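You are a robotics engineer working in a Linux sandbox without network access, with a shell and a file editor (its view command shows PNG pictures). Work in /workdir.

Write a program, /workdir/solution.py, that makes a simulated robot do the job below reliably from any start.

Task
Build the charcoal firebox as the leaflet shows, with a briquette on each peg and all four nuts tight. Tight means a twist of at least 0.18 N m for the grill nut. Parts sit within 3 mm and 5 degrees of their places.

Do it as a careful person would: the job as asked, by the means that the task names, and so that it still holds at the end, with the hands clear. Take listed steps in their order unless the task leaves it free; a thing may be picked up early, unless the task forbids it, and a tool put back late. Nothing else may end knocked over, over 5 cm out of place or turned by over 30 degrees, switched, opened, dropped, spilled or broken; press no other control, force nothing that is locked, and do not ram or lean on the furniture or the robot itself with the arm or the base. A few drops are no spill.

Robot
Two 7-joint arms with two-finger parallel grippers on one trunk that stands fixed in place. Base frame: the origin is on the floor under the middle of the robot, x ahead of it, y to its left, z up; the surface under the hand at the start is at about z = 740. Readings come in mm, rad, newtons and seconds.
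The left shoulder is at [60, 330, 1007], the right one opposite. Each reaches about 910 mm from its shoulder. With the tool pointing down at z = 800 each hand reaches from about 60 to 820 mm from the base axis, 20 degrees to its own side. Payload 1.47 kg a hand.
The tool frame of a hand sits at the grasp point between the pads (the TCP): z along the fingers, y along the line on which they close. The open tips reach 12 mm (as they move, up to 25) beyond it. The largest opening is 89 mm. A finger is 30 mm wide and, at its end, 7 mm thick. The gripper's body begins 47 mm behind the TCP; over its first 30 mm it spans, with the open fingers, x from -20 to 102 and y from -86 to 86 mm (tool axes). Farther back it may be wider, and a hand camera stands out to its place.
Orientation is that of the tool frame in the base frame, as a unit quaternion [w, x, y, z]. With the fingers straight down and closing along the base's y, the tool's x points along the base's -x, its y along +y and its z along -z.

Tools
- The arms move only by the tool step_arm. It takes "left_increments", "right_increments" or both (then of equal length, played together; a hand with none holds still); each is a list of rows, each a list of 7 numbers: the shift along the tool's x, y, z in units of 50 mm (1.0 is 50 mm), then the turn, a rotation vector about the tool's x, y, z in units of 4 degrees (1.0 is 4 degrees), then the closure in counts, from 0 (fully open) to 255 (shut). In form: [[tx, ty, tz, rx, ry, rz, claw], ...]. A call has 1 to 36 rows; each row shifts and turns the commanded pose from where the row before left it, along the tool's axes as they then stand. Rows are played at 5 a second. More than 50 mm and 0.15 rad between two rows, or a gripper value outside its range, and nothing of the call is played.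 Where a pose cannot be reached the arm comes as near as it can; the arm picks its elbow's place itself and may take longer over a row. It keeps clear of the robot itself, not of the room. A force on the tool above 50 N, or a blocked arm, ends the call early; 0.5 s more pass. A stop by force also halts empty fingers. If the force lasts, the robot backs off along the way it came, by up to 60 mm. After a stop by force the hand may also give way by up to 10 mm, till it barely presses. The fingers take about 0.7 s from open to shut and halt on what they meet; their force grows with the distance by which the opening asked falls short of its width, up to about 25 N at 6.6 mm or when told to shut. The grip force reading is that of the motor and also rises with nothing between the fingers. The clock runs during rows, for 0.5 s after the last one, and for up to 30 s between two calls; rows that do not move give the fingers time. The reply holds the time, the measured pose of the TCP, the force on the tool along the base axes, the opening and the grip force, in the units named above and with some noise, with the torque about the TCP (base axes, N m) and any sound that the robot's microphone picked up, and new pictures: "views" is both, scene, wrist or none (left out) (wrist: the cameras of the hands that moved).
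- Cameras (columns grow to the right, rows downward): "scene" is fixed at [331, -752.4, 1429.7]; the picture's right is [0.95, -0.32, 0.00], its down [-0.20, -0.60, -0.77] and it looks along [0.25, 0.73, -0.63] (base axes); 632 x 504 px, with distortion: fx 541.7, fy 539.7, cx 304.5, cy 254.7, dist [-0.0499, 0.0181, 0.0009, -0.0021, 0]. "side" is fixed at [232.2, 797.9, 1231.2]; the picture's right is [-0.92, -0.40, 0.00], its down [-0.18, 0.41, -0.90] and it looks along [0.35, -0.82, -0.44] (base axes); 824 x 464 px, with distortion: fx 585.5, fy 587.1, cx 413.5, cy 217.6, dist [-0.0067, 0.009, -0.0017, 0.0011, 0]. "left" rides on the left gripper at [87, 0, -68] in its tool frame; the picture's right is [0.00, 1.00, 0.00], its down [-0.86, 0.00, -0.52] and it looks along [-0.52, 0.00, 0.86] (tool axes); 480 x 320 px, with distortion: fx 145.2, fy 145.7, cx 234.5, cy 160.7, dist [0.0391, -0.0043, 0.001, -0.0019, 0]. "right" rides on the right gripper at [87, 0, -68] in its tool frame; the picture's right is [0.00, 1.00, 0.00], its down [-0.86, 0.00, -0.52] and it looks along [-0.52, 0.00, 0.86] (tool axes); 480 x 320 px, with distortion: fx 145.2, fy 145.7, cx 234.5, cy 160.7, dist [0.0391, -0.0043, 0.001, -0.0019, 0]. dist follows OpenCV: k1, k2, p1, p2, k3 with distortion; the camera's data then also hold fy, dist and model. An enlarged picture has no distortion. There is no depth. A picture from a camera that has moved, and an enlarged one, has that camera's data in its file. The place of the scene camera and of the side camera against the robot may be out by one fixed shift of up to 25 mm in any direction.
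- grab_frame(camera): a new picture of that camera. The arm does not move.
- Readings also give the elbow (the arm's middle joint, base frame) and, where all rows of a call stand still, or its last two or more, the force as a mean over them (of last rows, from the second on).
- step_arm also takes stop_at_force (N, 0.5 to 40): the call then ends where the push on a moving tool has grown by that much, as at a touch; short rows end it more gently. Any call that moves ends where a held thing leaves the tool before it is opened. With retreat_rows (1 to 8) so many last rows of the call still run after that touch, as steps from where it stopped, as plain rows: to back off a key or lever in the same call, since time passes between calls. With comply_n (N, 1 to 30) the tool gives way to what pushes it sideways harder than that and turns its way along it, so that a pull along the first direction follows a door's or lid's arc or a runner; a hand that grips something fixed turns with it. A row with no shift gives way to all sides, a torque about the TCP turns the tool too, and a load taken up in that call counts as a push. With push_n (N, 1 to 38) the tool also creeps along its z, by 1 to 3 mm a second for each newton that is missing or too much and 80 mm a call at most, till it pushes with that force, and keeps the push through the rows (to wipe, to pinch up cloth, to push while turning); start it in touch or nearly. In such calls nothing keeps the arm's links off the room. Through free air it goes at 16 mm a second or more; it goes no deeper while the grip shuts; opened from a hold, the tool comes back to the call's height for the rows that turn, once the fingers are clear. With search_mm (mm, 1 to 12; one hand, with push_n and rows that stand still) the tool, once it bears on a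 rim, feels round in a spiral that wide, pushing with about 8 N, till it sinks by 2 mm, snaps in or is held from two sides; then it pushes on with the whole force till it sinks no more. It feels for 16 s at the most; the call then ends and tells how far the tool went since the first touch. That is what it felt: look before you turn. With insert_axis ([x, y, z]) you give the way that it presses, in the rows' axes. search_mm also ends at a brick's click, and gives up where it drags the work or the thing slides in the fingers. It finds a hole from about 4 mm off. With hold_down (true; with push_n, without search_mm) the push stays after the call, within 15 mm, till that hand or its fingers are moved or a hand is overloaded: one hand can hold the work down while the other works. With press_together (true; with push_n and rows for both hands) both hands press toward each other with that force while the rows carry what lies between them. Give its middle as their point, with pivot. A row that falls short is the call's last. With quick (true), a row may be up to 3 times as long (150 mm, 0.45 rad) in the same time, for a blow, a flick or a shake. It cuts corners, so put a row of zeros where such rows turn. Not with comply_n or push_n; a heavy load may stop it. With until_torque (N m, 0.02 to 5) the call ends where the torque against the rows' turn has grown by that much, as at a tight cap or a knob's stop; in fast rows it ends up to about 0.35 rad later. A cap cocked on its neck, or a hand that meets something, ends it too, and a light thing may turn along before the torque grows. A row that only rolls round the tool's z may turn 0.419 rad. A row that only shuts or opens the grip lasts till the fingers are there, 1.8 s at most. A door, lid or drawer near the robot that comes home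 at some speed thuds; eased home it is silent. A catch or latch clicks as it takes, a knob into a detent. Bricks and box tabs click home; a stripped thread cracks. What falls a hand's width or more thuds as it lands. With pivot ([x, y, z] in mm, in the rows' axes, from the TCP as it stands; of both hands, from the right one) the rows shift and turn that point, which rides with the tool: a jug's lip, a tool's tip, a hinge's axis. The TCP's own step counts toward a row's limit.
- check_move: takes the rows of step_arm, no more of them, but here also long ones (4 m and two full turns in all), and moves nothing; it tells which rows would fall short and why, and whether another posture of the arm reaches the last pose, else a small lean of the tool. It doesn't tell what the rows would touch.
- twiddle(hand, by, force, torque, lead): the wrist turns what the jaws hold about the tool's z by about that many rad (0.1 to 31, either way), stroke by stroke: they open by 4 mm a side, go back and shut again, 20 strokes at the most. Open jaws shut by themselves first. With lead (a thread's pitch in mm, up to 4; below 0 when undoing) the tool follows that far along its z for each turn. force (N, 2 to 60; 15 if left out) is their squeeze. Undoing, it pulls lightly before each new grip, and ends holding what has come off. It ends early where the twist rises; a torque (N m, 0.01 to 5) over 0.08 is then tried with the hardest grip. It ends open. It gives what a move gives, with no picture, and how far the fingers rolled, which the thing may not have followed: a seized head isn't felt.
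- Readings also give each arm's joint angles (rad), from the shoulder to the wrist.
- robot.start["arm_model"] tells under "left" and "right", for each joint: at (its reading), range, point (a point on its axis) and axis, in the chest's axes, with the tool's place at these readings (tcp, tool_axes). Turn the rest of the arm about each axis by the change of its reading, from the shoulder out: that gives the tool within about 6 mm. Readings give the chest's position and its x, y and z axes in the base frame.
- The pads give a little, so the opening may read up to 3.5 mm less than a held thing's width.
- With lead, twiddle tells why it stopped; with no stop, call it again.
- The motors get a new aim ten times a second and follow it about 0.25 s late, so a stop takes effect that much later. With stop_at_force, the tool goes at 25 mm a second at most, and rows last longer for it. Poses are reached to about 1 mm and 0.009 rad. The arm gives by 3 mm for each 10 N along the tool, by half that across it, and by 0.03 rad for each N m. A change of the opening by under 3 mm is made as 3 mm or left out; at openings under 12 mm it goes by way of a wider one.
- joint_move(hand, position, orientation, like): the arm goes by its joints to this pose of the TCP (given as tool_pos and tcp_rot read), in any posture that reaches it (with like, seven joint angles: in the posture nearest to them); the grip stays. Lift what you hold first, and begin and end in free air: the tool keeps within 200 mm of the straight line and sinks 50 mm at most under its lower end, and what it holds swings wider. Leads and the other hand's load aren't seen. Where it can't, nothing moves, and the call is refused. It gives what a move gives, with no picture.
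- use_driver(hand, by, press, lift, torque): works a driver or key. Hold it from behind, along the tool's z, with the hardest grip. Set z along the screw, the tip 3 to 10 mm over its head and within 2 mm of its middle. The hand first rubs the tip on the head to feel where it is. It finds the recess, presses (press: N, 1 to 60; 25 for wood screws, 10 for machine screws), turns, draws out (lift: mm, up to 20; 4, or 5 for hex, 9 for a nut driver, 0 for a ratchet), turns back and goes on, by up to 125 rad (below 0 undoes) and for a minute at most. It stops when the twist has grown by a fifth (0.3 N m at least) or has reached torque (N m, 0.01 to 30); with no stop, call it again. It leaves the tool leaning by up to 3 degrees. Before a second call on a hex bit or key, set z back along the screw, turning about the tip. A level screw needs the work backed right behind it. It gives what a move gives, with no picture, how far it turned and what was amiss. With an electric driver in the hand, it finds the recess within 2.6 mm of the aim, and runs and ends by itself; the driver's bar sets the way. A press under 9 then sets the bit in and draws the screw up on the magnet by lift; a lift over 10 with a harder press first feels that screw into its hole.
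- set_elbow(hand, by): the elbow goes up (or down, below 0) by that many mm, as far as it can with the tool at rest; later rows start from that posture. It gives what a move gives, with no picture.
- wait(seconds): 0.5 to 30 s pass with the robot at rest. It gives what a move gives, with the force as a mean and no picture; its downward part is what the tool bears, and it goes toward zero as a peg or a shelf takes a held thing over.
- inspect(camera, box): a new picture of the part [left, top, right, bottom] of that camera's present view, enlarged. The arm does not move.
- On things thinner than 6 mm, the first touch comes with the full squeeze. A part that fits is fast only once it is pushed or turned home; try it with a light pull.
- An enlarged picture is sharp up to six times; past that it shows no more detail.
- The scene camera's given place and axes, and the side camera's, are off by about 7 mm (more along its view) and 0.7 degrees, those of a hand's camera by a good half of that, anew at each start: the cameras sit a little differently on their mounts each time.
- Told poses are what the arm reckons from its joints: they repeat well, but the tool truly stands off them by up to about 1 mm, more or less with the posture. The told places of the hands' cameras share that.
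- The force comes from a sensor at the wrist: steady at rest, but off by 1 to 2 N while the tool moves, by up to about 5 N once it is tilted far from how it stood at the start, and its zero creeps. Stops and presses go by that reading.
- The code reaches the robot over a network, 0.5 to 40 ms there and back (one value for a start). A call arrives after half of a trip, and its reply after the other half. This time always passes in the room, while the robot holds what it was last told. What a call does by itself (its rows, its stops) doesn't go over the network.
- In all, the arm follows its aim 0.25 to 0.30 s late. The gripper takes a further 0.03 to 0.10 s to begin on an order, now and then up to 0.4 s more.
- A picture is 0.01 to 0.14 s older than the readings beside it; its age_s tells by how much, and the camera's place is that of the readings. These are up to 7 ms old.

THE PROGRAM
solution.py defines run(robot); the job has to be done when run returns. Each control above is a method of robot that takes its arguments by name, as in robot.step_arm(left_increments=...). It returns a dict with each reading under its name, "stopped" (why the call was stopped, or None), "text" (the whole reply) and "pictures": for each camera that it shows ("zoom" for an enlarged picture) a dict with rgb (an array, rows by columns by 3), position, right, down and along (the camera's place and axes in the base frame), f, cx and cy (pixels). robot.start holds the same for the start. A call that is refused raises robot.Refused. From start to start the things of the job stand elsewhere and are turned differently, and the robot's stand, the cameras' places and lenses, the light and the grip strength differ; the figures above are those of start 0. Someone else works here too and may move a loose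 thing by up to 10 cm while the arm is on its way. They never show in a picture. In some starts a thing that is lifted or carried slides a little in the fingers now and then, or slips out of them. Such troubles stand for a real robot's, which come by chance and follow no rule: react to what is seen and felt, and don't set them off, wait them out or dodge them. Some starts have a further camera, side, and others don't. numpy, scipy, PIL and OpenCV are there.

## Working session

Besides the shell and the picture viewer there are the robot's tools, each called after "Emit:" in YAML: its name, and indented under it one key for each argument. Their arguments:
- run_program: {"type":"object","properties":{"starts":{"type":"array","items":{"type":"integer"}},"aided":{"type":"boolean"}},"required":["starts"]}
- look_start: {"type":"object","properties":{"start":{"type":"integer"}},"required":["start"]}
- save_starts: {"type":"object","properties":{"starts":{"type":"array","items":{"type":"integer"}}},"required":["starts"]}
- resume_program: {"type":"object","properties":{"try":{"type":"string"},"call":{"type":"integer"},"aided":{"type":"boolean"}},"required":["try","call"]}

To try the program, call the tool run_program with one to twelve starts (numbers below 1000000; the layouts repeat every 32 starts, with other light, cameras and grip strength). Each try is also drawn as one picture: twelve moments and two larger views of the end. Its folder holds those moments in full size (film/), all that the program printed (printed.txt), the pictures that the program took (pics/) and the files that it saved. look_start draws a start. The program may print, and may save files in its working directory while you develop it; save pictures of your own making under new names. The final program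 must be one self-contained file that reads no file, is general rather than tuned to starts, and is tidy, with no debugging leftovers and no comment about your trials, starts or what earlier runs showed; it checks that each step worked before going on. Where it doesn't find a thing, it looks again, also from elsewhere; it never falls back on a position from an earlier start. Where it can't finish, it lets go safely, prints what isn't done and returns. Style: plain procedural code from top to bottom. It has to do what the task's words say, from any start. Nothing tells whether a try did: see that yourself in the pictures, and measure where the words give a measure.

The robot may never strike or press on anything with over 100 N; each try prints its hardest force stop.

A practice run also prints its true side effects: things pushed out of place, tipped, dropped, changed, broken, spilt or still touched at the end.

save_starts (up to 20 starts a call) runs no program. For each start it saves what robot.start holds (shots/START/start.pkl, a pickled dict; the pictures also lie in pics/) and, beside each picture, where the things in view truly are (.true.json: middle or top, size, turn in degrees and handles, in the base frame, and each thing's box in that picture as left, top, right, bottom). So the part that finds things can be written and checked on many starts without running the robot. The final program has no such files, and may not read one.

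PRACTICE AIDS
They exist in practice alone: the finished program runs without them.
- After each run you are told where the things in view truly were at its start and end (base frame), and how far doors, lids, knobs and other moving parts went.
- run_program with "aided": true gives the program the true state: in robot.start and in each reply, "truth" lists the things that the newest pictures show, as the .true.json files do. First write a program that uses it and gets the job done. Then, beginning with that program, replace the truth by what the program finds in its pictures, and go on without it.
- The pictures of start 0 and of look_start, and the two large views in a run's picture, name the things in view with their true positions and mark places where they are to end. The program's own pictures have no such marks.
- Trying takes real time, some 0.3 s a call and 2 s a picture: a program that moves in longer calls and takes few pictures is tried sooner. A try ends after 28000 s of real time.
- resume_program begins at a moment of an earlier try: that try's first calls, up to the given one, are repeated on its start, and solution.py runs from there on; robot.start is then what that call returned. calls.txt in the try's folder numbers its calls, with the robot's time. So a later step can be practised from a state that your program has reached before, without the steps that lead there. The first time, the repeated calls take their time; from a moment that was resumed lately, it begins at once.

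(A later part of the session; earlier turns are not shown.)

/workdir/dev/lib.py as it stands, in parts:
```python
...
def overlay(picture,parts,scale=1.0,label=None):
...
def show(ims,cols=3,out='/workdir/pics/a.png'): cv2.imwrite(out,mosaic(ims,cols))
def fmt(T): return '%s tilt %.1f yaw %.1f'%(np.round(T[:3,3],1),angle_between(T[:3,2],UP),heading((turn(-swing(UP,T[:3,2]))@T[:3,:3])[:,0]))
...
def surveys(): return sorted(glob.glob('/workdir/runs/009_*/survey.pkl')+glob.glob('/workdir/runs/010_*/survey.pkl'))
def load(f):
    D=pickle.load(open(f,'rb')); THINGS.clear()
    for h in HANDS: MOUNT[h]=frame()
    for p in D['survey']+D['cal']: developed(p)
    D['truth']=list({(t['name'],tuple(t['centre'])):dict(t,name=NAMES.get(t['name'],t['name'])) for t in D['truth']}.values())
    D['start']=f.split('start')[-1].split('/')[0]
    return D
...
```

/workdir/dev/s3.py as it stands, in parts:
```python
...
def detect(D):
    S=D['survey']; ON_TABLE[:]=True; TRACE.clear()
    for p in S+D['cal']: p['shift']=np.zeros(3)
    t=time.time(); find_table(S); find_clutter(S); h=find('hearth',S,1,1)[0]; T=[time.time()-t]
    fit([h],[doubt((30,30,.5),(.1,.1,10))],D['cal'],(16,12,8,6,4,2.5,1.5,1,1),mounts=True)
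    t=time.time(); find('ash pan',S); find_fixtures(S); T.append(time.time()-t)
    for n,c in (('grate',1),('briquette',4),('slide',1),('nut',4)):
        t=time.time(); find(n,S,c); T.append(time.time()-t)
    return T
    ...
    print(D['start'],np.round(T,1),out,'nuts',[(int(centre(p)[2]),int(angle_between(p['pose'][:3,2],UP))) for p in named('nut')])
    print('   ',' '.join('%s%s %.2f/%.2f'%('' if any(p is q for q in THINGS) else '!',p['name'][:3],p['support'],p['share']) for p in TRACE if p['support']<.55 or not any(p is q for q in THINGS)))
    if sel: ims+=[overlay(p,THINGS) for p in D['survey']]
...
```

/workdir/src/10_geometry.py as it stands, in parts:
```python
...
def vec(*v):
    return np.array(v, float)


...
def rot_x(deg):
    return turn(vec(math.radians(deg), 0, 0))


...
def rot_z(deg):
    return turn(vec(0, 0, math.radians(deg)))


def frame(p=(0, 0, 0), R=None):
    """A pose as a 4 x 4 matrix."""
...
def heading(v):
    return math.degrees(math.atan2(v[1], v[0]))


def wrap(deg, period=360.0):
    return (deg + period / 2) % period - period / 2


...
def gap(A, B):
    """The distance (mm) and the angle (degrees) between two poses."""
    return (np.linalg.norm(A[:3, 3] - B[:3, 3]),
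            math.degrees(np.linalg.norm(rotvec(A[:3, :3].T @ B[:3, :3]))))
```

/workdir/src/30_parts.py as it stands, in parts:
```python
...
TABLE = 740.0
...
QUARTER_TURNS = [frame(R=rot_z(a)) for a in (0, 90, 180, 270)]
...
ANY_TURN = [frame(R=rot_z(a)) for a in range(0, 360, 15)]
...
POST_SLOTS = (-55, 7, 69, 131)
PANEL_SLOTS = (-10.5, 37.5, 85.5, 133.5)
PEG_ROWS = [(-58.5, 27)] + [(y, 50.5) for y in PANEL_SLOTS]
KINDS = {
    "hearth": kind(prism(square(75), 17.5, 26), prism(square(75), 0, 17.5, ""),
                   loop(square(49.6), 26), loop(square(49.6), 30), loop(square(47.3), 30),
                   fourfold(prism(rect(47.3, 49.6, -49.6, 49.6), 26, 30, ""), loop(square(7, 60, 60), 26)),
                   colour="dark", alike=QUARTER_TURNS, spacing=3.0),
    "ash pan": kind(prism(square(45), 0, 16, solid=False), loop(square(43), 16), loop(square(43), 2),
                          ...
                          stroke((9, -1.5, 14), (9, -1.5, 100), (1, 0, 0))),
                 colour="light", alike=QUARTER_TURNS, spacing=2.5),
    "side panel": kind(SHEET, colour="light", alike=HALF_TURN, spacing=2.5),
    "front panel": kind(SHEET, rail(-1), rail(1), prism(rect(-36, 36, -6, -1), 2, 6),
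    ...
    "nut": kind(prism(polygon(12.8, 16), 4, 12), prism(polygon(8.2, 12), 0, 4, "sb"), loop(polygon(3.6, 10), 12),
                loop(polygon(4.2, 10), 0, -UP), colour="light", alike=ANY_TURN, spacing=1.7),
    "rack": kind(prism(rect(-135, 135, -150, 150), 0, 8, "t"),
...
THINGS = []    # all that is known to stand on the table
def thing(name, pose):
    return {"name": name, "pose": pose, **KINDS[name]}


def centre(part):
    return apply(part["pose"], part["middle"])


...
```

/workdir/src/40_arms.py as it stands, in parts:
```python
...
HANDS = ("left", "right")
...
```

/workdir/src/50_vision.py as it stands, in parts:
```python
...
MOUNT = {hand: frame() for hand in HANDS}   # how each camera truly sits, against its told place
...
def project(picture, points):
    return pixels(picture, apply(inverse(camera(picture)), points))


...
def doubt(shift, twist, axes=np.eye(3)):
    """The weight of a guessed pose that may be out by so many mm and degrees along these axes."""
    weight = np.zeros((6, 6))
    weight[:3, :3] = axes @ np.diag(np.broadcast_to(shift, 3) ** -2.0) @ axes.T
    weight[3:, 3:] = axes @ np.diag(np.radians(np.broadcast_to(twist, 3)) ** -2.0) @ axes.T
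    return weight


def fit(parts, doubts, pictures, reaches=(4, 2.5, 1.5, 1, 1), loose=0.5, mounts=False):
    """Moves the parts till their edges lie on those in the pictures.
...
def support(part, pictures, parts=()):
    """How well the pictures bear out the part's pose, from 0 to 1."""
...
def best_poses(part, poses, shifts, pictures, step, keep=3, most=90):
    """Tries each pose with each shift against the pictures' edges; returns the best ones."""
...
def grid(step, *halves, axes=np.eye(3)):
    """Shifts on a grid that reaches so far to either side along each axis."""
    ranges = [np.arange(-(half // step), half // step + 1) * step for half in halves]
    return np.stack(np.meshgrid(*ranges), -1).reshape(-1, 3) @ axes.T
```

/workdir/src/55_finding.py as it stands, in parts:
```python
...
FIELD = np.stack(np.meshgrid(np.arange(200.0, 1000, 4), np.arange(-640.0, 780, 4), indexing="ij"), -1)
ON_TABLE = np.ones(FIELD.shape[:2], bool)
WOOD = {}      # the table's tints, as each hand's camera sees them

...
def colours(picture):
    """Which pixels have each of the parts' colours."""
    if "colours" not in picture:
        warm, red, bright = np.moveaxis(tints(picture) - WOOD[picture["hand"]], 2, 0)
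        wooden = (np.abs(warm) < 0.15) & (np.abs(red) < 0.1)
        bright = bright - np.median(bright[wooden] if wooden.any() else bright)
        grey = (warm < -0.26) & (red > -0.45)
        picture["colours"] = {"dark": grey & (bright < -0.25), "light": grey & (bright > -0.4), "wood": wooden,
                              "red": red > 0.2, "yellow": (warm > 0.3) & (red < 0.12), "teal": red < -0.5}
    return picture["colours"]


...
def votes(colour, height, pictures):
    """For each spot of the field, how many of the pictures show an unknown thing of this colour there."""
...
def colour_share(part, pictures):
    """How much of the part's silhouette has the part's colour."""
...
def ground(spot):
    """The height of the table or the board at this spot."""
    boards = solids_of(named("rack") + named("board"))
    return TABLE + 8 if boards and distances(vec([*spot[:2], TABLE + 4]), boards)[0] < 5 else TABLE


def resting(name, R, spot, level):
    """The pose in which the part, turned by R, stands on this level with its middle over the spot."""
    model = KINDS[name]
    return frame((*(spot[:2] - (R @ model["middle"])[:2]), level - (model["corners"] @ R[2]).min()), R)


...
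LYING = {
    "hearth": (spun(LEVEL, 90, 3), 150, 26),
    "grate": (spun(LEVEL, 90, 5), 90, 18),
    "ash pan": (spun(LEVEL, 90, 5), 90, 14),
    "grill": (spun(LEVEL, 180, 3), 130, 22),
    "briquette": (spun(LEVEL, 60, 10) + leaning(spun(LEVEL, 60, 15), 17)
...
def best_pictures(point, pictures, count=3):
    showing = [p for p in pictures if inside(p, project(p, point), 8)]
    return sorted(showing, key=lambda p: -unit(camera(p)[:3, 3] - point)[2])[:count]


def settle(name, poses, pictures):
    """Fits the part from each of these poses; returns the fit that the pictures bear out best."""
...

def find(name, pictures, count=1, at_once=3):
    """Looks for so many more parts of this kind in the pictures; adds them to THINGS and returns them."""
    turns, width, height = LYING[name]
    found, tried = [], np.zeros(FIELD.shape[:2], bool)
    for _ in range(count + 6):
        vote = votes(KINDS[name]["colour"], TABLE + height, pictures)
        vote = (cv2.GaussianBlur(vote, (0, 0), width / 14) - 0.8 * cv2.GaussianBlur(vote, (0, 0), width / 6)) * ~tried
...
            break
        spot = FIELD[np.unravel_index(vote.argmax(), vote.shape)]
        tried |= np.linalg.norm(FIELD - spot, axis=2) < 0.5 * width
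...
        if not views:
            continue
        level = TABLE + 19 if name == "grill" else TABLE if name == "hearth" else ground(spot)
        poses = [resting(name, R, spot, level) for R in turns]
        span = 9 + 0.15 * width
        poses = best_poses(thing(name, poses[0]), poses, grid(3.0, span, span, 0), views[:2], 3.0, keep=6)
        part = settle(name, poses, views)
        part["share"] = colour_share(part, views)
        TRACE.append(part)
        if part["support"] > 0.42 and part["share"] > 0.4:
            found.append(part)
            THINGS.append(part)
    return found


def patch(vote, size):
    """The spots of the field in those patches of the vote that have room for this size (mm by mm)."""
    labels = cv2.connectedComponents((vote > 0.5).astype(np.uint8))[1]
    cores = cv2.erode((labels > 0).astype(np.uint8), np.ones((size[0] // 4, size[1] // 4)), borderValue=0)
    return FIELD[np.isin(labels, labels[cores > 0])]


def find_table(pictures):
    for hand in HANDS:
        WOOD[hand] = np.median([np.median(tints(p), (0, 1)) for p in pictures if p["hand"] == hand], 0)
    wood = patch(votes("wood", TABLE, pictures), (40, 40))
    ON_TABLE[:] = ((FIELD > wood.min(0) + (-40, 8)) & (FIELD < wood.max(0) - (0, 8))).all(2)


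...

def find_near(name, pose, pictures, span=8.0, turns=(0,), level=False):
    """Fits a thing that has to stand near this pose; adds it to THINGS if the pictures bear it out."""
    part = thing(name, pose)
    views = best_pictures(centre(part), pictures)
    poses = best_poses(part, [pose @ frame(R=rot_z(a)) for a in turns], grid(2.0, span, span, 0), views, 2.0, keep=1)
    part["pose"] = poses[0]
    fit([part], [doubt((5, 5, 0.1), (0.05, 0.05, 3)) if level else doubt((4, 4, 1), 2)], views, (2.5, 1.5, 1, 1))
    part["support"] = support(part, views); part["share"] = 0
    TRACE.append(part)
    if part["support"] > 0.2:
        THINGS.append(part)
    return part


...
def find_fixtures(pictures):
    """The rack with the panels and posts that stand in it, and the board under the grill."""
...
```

```bash
cd /workdir && python - <<'EOF'
s=open('src/55_finding.py').read()
i=s.index('def find_near('); 
s=s[:i]+'''def find_near(name, pose, pictures, span=4.0, turns=(0,), level=False):
    """Fits a thing that has to stand near this pose; adds it to THINGS if the pictures bear it out."""
    part = thing(name, pose)
    views = best_pictures(centre(part), pictures, 4)
    step = max(2.0, span / 14)
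    part["pose"] = best_poses(part, [pose @ frame(R=rot_z(a)) for a in turns], grid(step, span, span, 0),
                              views, step, keep=1)[0]
    fit([part], [doubt((5, 5, 0.1), (0.05, 0.05, 3)) if level else doubt((3, 3, 0.3), 2)], views, (3, 2, 1.5, 1, 1))
    part["support"] = support(part, views); part["share"] = 0
    TRACE.append(part)
    if part["support"] > 0.25:
        THINGS.append(part)
    return part


def facing_robot(part):
    """The part's pose set level on the table, with its front to the robot."""
    yaw = wrap(heading(part["pose"][:, 0]) + 90, 90 if part["name"] == "hearth" else 180) - 90
    return frame((*part["pose"][:2, 3], TABLE), rot_z(yaw))


def named(name):
    return [part for part in THINGS if part["name"] == name]


def find_rack(pictures):
    """The rack, known by the red panel in it, and the panels and posts that stand in its slots."""
    red = cv2.GaussianBlur(votes("red", TABLE + 45, pictures), (0, 0), 6)
    guess = frame((*FIELD[np.unravel_index(red.argmax(), red.shape)], TABLE), rot_z(-90)) @ frame((45, 10, 0))
    rack = find_near("rack", guess, pictures, 56.0, np.arange(-6, 6.1, 1.5), level=True)["pose"]
    for name, y in zip(["front panel"] + ["side panel"] * 3, PANEL_SLOTS):
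        find_near(name, rack @ frame((-45, y, 8)), pictures)
    for y in POST_SLOTS:
        find_near("post", rack @ frame((105, y, 10)), pictures)


def find_board(pictures):
    """The grill and the board that it lies on."""
    for grill in find("grill", pictures):
        find_near("board", facing_robot(grill) @ frame((55, -60, 0)), pictures, 20.0, range(-7, 8), level=True)


TRACE = []
'''
s=s.replace('part["support"] > 0.42 and part["share"] > 0.4','part["support"] > 0.42 and part["share"] > 0.2')
open('src/55_finding.py','w').write(s)
s=open('dev/s3.py').read()
s=s.replace("    fit([h],[doubt((30,30,.5),(.1,.1,10))],D['cal'],(16,12,8,6,4,2.5,1.5,1,1),mounts=True)","""    h['pose']=facing_robot(h); lv=doubt((30,30,.3),(.1,.1,10))
    fit([h],[lv],D['cal'],(16,12,8,6,4,2.5,1.5,1),mounts=True)
    fit([h],[lv],D['cal']+S,(3,2,1.5,1,1),mounts=True); m0={k:MOUNT[k].copy() for k in HANDS}""")
s=s.replace("find_fixtures(S);","""find_rack(S); find_board(S); big=named('hearth')+named('rack')+named('board')
    fit(big,[lv]*len(big),D['cal']+S,(3,2,1.5,1,1),mounts=True); print('   mount change',[np.round(gap(m0[k],MOUNT[k]),2) for k in HANDS],np.round([np.linalg.norm(p['shift']) for p in S+D['cal']],1));""")
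open('dev/s3.py','w').write(s)
EOF
cd dev && python s3.py
```

```text
   mount change [array([0.94, 0.1 ]), array([0.72, 0.06])] [0.5 0.4 0.6 0.9 0.7 0.6 0.2 0.3 0.6 0.3 1.  0.4 0.2 1.1]
64 [0.7 3.  0.4 1.  0.9 0.9] [] nuts [(748, 5), (755, 1), (747, 9), (756, 1)]
    pos 0.54/0.00
   mount change [array([0.87, 0.11]), array([0.69, 0.06])] [0.5 0.3 0.5 0.4 0.2 0.6 0.4 0.3 0.3 0.4 0.5 0.4 0.2 0.2]
65 [0.5 3.1 0.4 1.  0.8 1. ] ['side panel err 4.9 tilt 1/2', 'ash pan err 7.3 tilt 2/0'] nuts [(749, 12), (748, 5), (747, 3), (756, 3)]
    hea 0.43/0.95 ash 0.48/0.93 rac 0.53/0.00 fro 0.51/0.00 sid 0.47/0.00 pos 0.55/0.00 pos 0.50/0.00 pos 0.52/0.00 pos 0.49/0.00 gra 0.44/0.93
   mount change [array([0.64, 0.03]), array([0.71, 0.1 ])] [0.4 0.6 0.4 0.5 0.3 0.6 0.5 0.5 0.2 0.2 0.5 0.3 0.6 0.5]
68 [0.5 2.7 0.4 1.  0.8 1. ] ['side panel err 4.1 tilt 1/2', 'side panel err 4.2 tilt 2/2', 'slide err 2.4 tilt 114/65'] nuts [(748, 3), (748, 7), (747, 4), (755, 2)]
    fro 0.54/0.00 sid 0.51/0.00
   mount change [array([0.46, 0.06]), array([0.52, 0.07])] [0.3 0.6 0.2 0.4 0.4 0.1 0.3 0.4 0.5 0.4 0.6 0.8 1.2 0.2]
71 [0.6 2.5 0.4 0.8 0.9 1.1] ['side panel err 4.4 tilt 1/2', 'ash pan err 6.4 tilt 3/0', 'briquette err 4.9 tilt 12/0', 'briquette err 4.4 tilt 14/14'] nuts [(748, 1), (756, 0), (748, 1), (749, 1)]
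    hea 0.45/0.95 ash 0.45/0.84 rac 0.54/0.00 fro 0.52/0.00 sid 0.53/0.00 boa 0.49/0.00
   mount change [array([0.8 , 0.09]), array([0.73, 0.07])] [0.7 1.1 0.3 0.3 0.8 1.  0.9 1.4 0.7 0.8 0.6 0.5 0.6 1.6]
73 [0.6 2.8 0.4 0.8 0.9 1. ] ['slide err 1.7 tilt 103/77', 'briquette err 5.3 tilt 13/0'] nuts [(747, 3), (748, 4), (747, 2), (754, 86)]
    fro 0.53/0.00 sid 0.53/0.00 pos 0.52/0.00
   mount change [array([1.05, 0.17]), array([2.16, 0.42])] [0.4 0.9 0.9 0.5 0.4 0.  0.3 0.  0.6 0.5 0.6 0.7 1.4 0.7]
75 [0.6 4.1 0.4 1.1 0.8 0.6] [] nuts [(747, 2), (755, 5), (746, 19), (744, 13)]
    sid 0.53/0.00 !gri 0.39/0.91 !gri 0.26/0.85 !gri 0.39/0.85 !gri 0.35/0.86 !gri 0.35/0.84 !gri 0.37/0.86 !gri 0.38/0.81
   mount change [array([0.61, 0.04]), array([0.62, 0.06])] [0.3 0.4 0.2 0.4 0.4 0.5 0.2 0.4 0.5 0.2 0.2 0.5 0.5 0.3]
77 [0.5 2.8 0.4 1.  0.8 0.7] [] nuts [(748, 4), (748, 1), (748, 6), (749, 9)]
    hea 0.51/0.94 fro 0.53/0.00 sid 0.55/0.00 boa 0.52/0.00
   mount change [array([0.86, 0.03]), array([0.91, 0.08])] [0.5 1.  0.8 0.4 0.5 0.7 0.5 1.3 0.3 0.4 1.  0.3 1.1 0.8]
78 [0.5 2.2 0.3 0.7 0.9 1. ] [] nuts [(748, 0), (748, 2), (746, 2), (749, 2)]
    rac 0.55/0.00 fro 0.54/0.00
   mount change [array([0.73, 0.03]), array([0.89, 0.08])] [0.8 0.3 0.6 0.5 0.3 0.5 0.4 0.3 0.5 0.8 0.8 0.7 0.5 0.7]
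80 [0.5 2.7 0.5 0.9 0.6 1.1] ['ash pan err 9.0 tilt 2/0'] nuts [(748, 4), (746, 0), (747, 1), (754, 0)]
    hea 0.53/0.95 ash 0.48/0.85
   mount change [array([0.77, 0.06]), array([0.43, 0.04])] [0.1 0.2 0.4 0.6 0.4 0.1 0.2 0.3 0.1 0.3 0.5 0.3 0.1 0.4]
85 [0.6 2.7 0.5 1.1 0.9 0.9] ['ash pan err 6.7 tilt 4/0'] nuts [(749, 1), (748, 8), (749, 6), (748, 0)]
    hea 0.55/0.96 ash 0.49/0.92 fro 0.47/0.00 gra 0.51/0.94
   mount change [array([0.91, 0.08]), array([0.74, 0.07])] [0.3 0.4 0.2 0.  0.3 0.2 0.1 0.1 0.3 0.5 0.6 0.3 0.4 0.5]
86 [0.6 2.7 0.7 1.1 0.4 1.1] ['ash pan err 7.6 tilt 6/0'] nuts [(747, 1), (747, 18), (755, 1)]
    hea 0.54/0.93 ash 0.50/0.88 fro 0.50/0.00 boa 0.53/0.00 gra 0.55/0.92
   mount change [array([0.66, 0.04]), array([0.61, 0.05])] [0.3 0.4 0.5 0.5 0.2 0.4 0.6 0.6 0.9 0.2 0.6 0.6 0.3 0.6]
91 [0.5 2.8 0.4 0.8 0.9 1. ] ['side panel err 4.7 tilt 2/2', 'slide err 1.2 tilt 118/62'] nuts [(747, 7), (748, 3), (750, 15), (756, 2)]
    
```

```bash
cd /workdir/dev && cat > s5.py <<'EOF'
from s3 import *
ims=[]
def crop(p,c,parts,r=60,sc=3):
    uv=project(p,c); im=overlay(p,parts,sc); u,v=np.clip(np.round(uv*sc).astype(int),r*sc,[(480-r)*sc,(320-r)*sc]); return im[v-r*sc:v+r*sc,u-r*sc:u+r*sc]
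for f in surveys():
    D=load(f)
    if D['start'] not in ('75','86','65'): continue
    detect(D); S=D['survey']
    if D['start']=='75':
        g=[p for p in TRACE if p['name']=='grill'][0]; print(fmt(g['pose'])); ims+=[crop(p,centre(g),[g],60) for p in best_pictures(centre(g),S)]
    if D['start']=='86':
        c=vec(640,515,752); ims+=[crop(p,c,[]) for p in best_pictures(c,S)]
    if D['start']=='65':
        print([fmt(p['pose']) for p in named('side panel')],fmt(named('rack')[0]['pose']))
        c=vec(720,405,790); ims+=[crop(p,c,named('side panel')) for p in best_pictures(c,S)]
show(ims,4)
EOF
python s5.py
```

```text
   mount change [array([0.87, 0.11]), array([0.69, 0.06])] [0.5 0.3 0.5 0.4 0.2 0.6 0.4 0.3 0.3 0.4 0.5 0.4 0.2 0.2]
['[672.6 406.5 748. ] tilt 1.5 yaw -90.3', '[715.3 406.8 748. ] tilt 1.9 yaw -89.5', '[768.7 410.8 748. ] tilt 1.3 yaw -89.8'] [634.9 360.1 740. ] tilt 0.0 yaw -90.0
   mount change [array([1.05, 0.17]), array([2.16, 0.42])] [0.4 0.9 0.9 0.5 0.4 0.  0.3 0.  0.6 0.5 0.6 0.7 1.4 0.7]
[ 342.8 -630.   761.6] tilt 2.6 yaw 89.9
   mount change [array([0.91, 0.08]), array([0.74, 0.07])] [0.3 0.4 0.2 0.  0.3 0.2 0.1 0.1 0.3 0.5 0.6 0.3 0.4 0.5]
```

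View /workdir/pics/a.png

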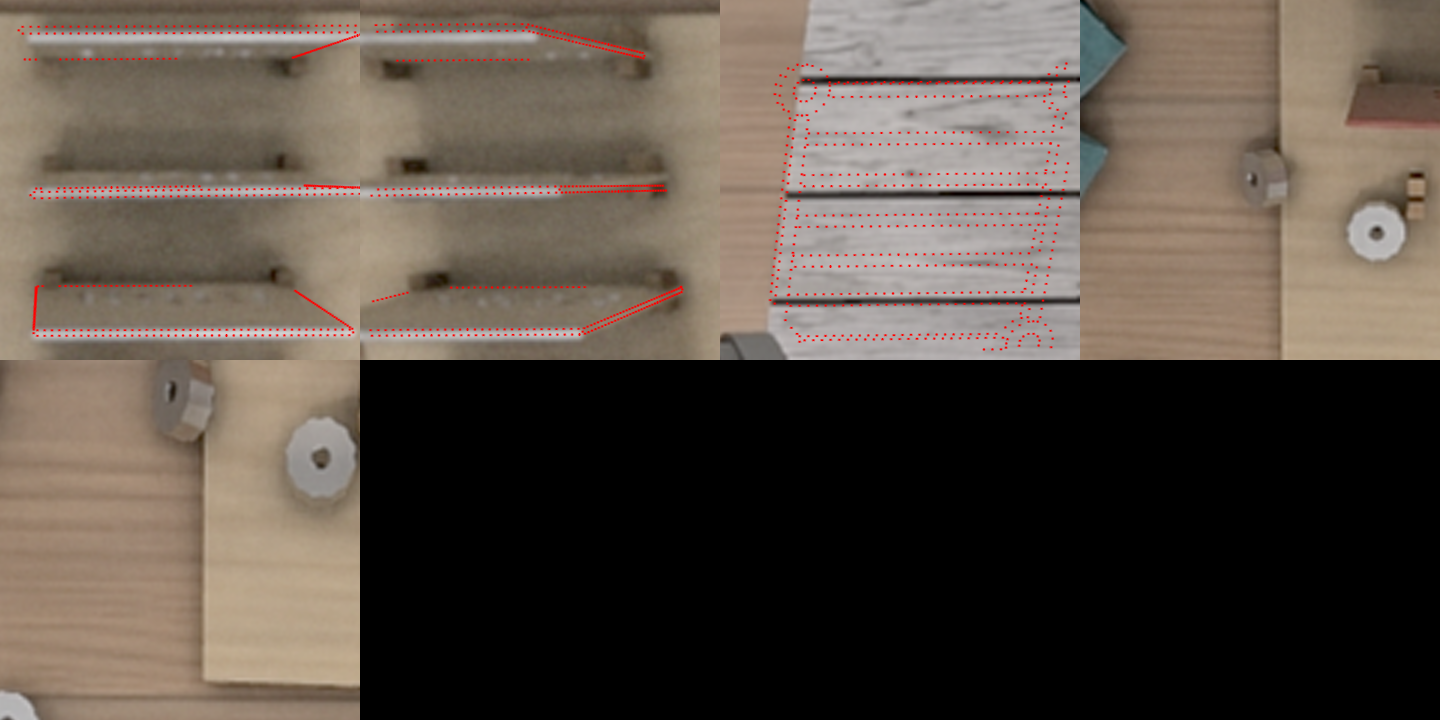

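```bash
cd /workdir && python - <<'EOF'
s=open('src/55_finding.py').read()
a=s.index('def find(name'); b=s.index('def patch(')
s=s[:a]+'''def find_at(name, spot, pictures, span):
    """The best fit of such a part within span of the spot, however it lies."""
    level = TABLE + 19 if name == "grill" else TABLE if name == "hearth" else ground(spot)
    poses = [resting(name, R, spot, level) for R in LYING[name][0]]
    poses = best_poses(thing(name, poses[0]), poses, grid(3.0, span, span, 0), pictures[:2], 3.0, keep=6)
    return settle(name, poses, pictures)


def find(name, pictures, count=1, at_once=3):
    """Looks for so many more parts of this kind in the pictures; adds them to THINGS and returns them."""
    _, width, height = LYING[name]
    found, doubtful, tried = [], [], np.zeros(FIELD.shape[:2], bool)
    for _ in range(count + 4):
        vote = votes(KINDS[name]["colour"], TABLE + height, pictures)
        vote = (cv2.GaussianBlur(vote, (0, 0), width / 14) - 0.8 * cv2.GaussianBlur(vote, (0, 0), width / 6)) * ~tried
        if len(found) == count or vote.max() < 0.06:
            break
        spot = FIELD[np.unravel_index(vote.argmax(), vote.shape)]
        tried |= np.linalg.norm(FIELD - spot, axis=2) < 0.6 * width
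        views = best_pictures(vec(*spot, TABLE + height), pictures, at_once)
        if views:
            part = find_at(name, spot, views, 9 + 0.15 * width)
            part["share"] = colour_share(part, views)
            TRACE.append(part)
            if part["support"] > 0.52 and part["share"] > 0.5:
                found.append(part)
                THINGS.append(part)
            elif part["support"] > 0.4 and part["share"] > 0.2:
                doubtful.append(part)
    for part in sorted(doubtful, key=lambda part: -part["support"]):
        if len(found) < count and all(np.linalg.norm(centre(part) - centre(p)) > 0.8 * width for p in named(name)):
            found.append(part)
            THINGS.append(part)
    return found


'''+s[b:]
s=s.replace('''    wood = patch(votes("wood", TABLE, pictures), (40, 40))
''','''    wood = FIELD[cv2.medianBlur((votes("wood", TABLE, pictures) > 0.5).astype(np.uint8), 11) > 0]
''')
s=s.replace('''"light": grey & (bright > -0.4), "wood": wooden,
''','''"light": grey & (bright > -0.4), "wood": wooden,
                              "steel": (warm < -0.17) & (red > -0.45) & (bright > -0.6),
''')
s=s.replace('''def find_near(name, pose, pictures, span=4.0, turns=(0,), level=False):
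    """Fits a thing that has to stand near this pose; adds it to THINGS if the pictures bear it out."""
    part = thing(name, pose)
''','''def find_near(name, poses, pictures, span, weight):
    """Fits a thing that has to stand near one of these poses; adds it to THINGS if it is there."""
    part = thing(name, poses[0])
''')
s=s.replace('''    part["pose"] = best_poses(part, [pose @ frame(R=rot_z(a)) for a in turns], grid(step, span, span, 0),
                              views, step, keep=1)[0]
    fit([part], [doubt((5, 5, 0.1), (0.05, 0.05, 3)) if level else doubt((3, 3, 0.3), 2)], views, (3, 2, 1.5, 1, 1))
''','''    part["pose"] = best_poses(part, poses, grid(step, span, span, 0), views, step, keep=1)[0]
    fit([part], [weight], views, (3, 2, 1.5, 1, 1) if span else (1.5, 1))
''')
s=s.replace('''    rack = find_near("rack", guess, pictures, 56.0, np.arange(-6, 6.1, 1.5), level=True)["pose"]
''','''    guesses = [guess @ frame(R=rot_z(a)) for a in np.arange(-6, 6.1, 1.5)]
    rack = find_near("rack", guesses, pictures, 56.0, ON_LEVEL)["pose"]
''')
s=s.replace('''        find_near(name, rack @ frame((-45, y, 8)), pictures)
''','''        find_near(name, [rack @ frame((-45, y, 8), rot_x(a)) for a in (0, -2, 2)], pictures, 0, doubt(0.5, 0.5))
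''')
s=s.replace('''        find_near("post", rack @ frame((105, y, 10)), pictures)
''','''        find_near("post", [rack @ frame((105, y, 10))], pictures, 0, doubt(0.5, 0.5))
''')
s=s.replace('''        find_near("board", facing_robot(grill) @ frame((55, -60, 0)), pictures, 20.0, range(-7, 8), level=True)
''','''        guesses = [facing_robot(grill) @ frame((55, -60, 0), rot_z(a)) for a in range(-7, 8)]
        find_near("board", guesses, pictures, 20.0, ON_LEVEL)
''')
s=s.replace('''WOOD = {} ''','''ON_LEVEL = doubt((20, 20, 0.2), (0.05, 0.05, 5))
WOOD = {} ''')
open('src/55_finding.py','w').write(s)
s=open('src/30_parts.py').read()
s=s.replace('colour="light", alike=ANY_TURN','colour="steel", alike=ANY_TURN').replace('''                 colour="light", alike=QUARTER_TURNS, spacing=2.5),
    "side''','''                 colour="steel", alike=QUARTER_TURNS, spacing=2.5),
    "side''')
s=s.replace("PANEL_SLOTS = (-10.5, 37.5, 85.5, 133.5)","PANEL_SLOTS = (-10.5, 37.5, 85.5, 133.5)")
open('src/30_parts.py','w').write(s)
s=open('dev/s3.py').read()
s=s.replace("find('ash pan',S); find_rack","find_rack").replace("(('grate',1),","(('ash pan',1),('grate',1),").replace("e>4 or","e>3 or")
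s=s.replace("; print('   mount change',[np.round(gap(m0[k],MOUNT[k]),2) for k in HANDS],np.round([np.linalg.norm(p['shift']) for p in S+D['cal']],1));",";").replace("p['support']<.55","p['support']<.48")
open('dev/s3.py','w').write(s)
EOF
cd dev && python s3.py
```

```text
64 [0.7 2.9 0.4 0.4 1.  0.8 0.9] [] nuts [(748, 5), (755, 1), (747, 6), (755, 1)]
    !gri 0.24/0.48
65 [1.7 3.2 2.2 2.1 1.1 0.9 0.9] [] nuts [(749, 12), (748, 5), (756, 2), (747, 3)]
    hea 0.43/0.95 !hea 0.27/0.32 !hea 0.29/0.66 !hea 0.24/0.60 !hea 0.26/0.35 !gri 0.22/0.41 !ash 0.20/0.24 !ash 0.24/0.72 !ash 0.30/0.25 !ash 0.17/0.49 gra 0.44/0.93 !gra 0.22/0.17 !gra 0.22/0.50 !gra 0.26/0.44 !gra 0.20/0.15
68 [0.6 2.9 0.4 0.4 0.9 0.8 0.9] ['slide err 2.3 tilt 114/65'] nuts [(748, 3), (748, 7), (747, 2), (755, 3)]
    !gri 0.25/0.38
71 [1.6 2.6 2.1 0.3 0.7 0.8 1.1] ['briquette err 4.4 tilt 12/0', 'briquette err 4.3 tilt 14/14'] nuts [(747, 1), (756, 0), (748, 1), (749, 1)]
    hea 0.45/0.95 !hea 0.25/0.31 !hea 0.21/0.35 !hea 0.25/0.39 !hea 0.24/0.16 !gri 0.21/0.35 !ash 0.20/0.17 !ash 0.21/0.67 !ash 0.23/0.65 !ash 0.18/0.70 !nut 0.45/0.68
73 [0.5 2.6 0.5 0.3 0.8 0.8 1.4] ['slide err 1.6 tilt 103/77', 'briquette err 3.6 tilt 88/90', 'briquette err 5.3 tilt 13/0'] nuts [(747, 2), (747, 2), (747, 0), (754, 86)]
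    !gri 0.26/0.28 !nut 0.45/0.27 !nut 0.32/0.15 !nut 0.45/0.15 !nut 0.50/0.79
75 [0.5 2.6 0.4 0.4 1.  0.8 0.6] [] nuts [(746, 19), (747, 2), (755, 8), (744, 13)]
    !gri 0.23/0.35
77 [1.6 2.8 0.4 0.4 1.  0.8 0.8] [] nuts [(748, 6), (748, 3), (748, 1), (749, 9)]
    !hea 0.24/0.31 !hea 0.21/0.29 !hea 0.25/0.64 !hea 0.23/0.32 !gri 0.20/0.40
78 [0.6 2.6 0.4 0.3 0.8 1.7 1.1] [] nuts [(748, 5), (748, 0), (748, 2), (747, 5)]
    !gri 0.21/0.32 !sli 0.65/0.24
80 [0.5 2.9 2.  0.5 1.  0.6 1. ] [] nuts [(748, 4), (746, 3), (755, 1), (747, 1)]
    !gri 0.26/0.28 !ash 0.21/0.69 !ash 0.28/0.25 !ash 0.23/0.70 !ash 0.26/0.54
85 [0.6 2.8 0.5 2.  1.1 0.9 0.9] [] nuts [(749, 7), (749, 4), (748, 9), (748, 1)]
    fro 0.48/0.00 !gri 0.23/0.46 !gra 0.26/0.18 !gra 0.31/0.59 !gra 0.24/0.66 !gra 0.28/0.16
86 [0.6 3.2 0.5 0.6 1.2 0.4 1.3] [] nuts [(745, 14), (747, 2), (755, 2), (748, 27)]
    !gri 0.20/0.40 !nut 0.44/0.64 !nut 0.41/0.76 !nut 0.40/0.92 !nut 0.46/0.63
91 [0.6 3.4 0.4 0.4 0.8 0.9 0.9] ['slide err 1.1 tilt 118/62'] nuts [(747, 7), (750, 17), (748, 3), (756, 2)]
    !gri 0.23/0.35
```

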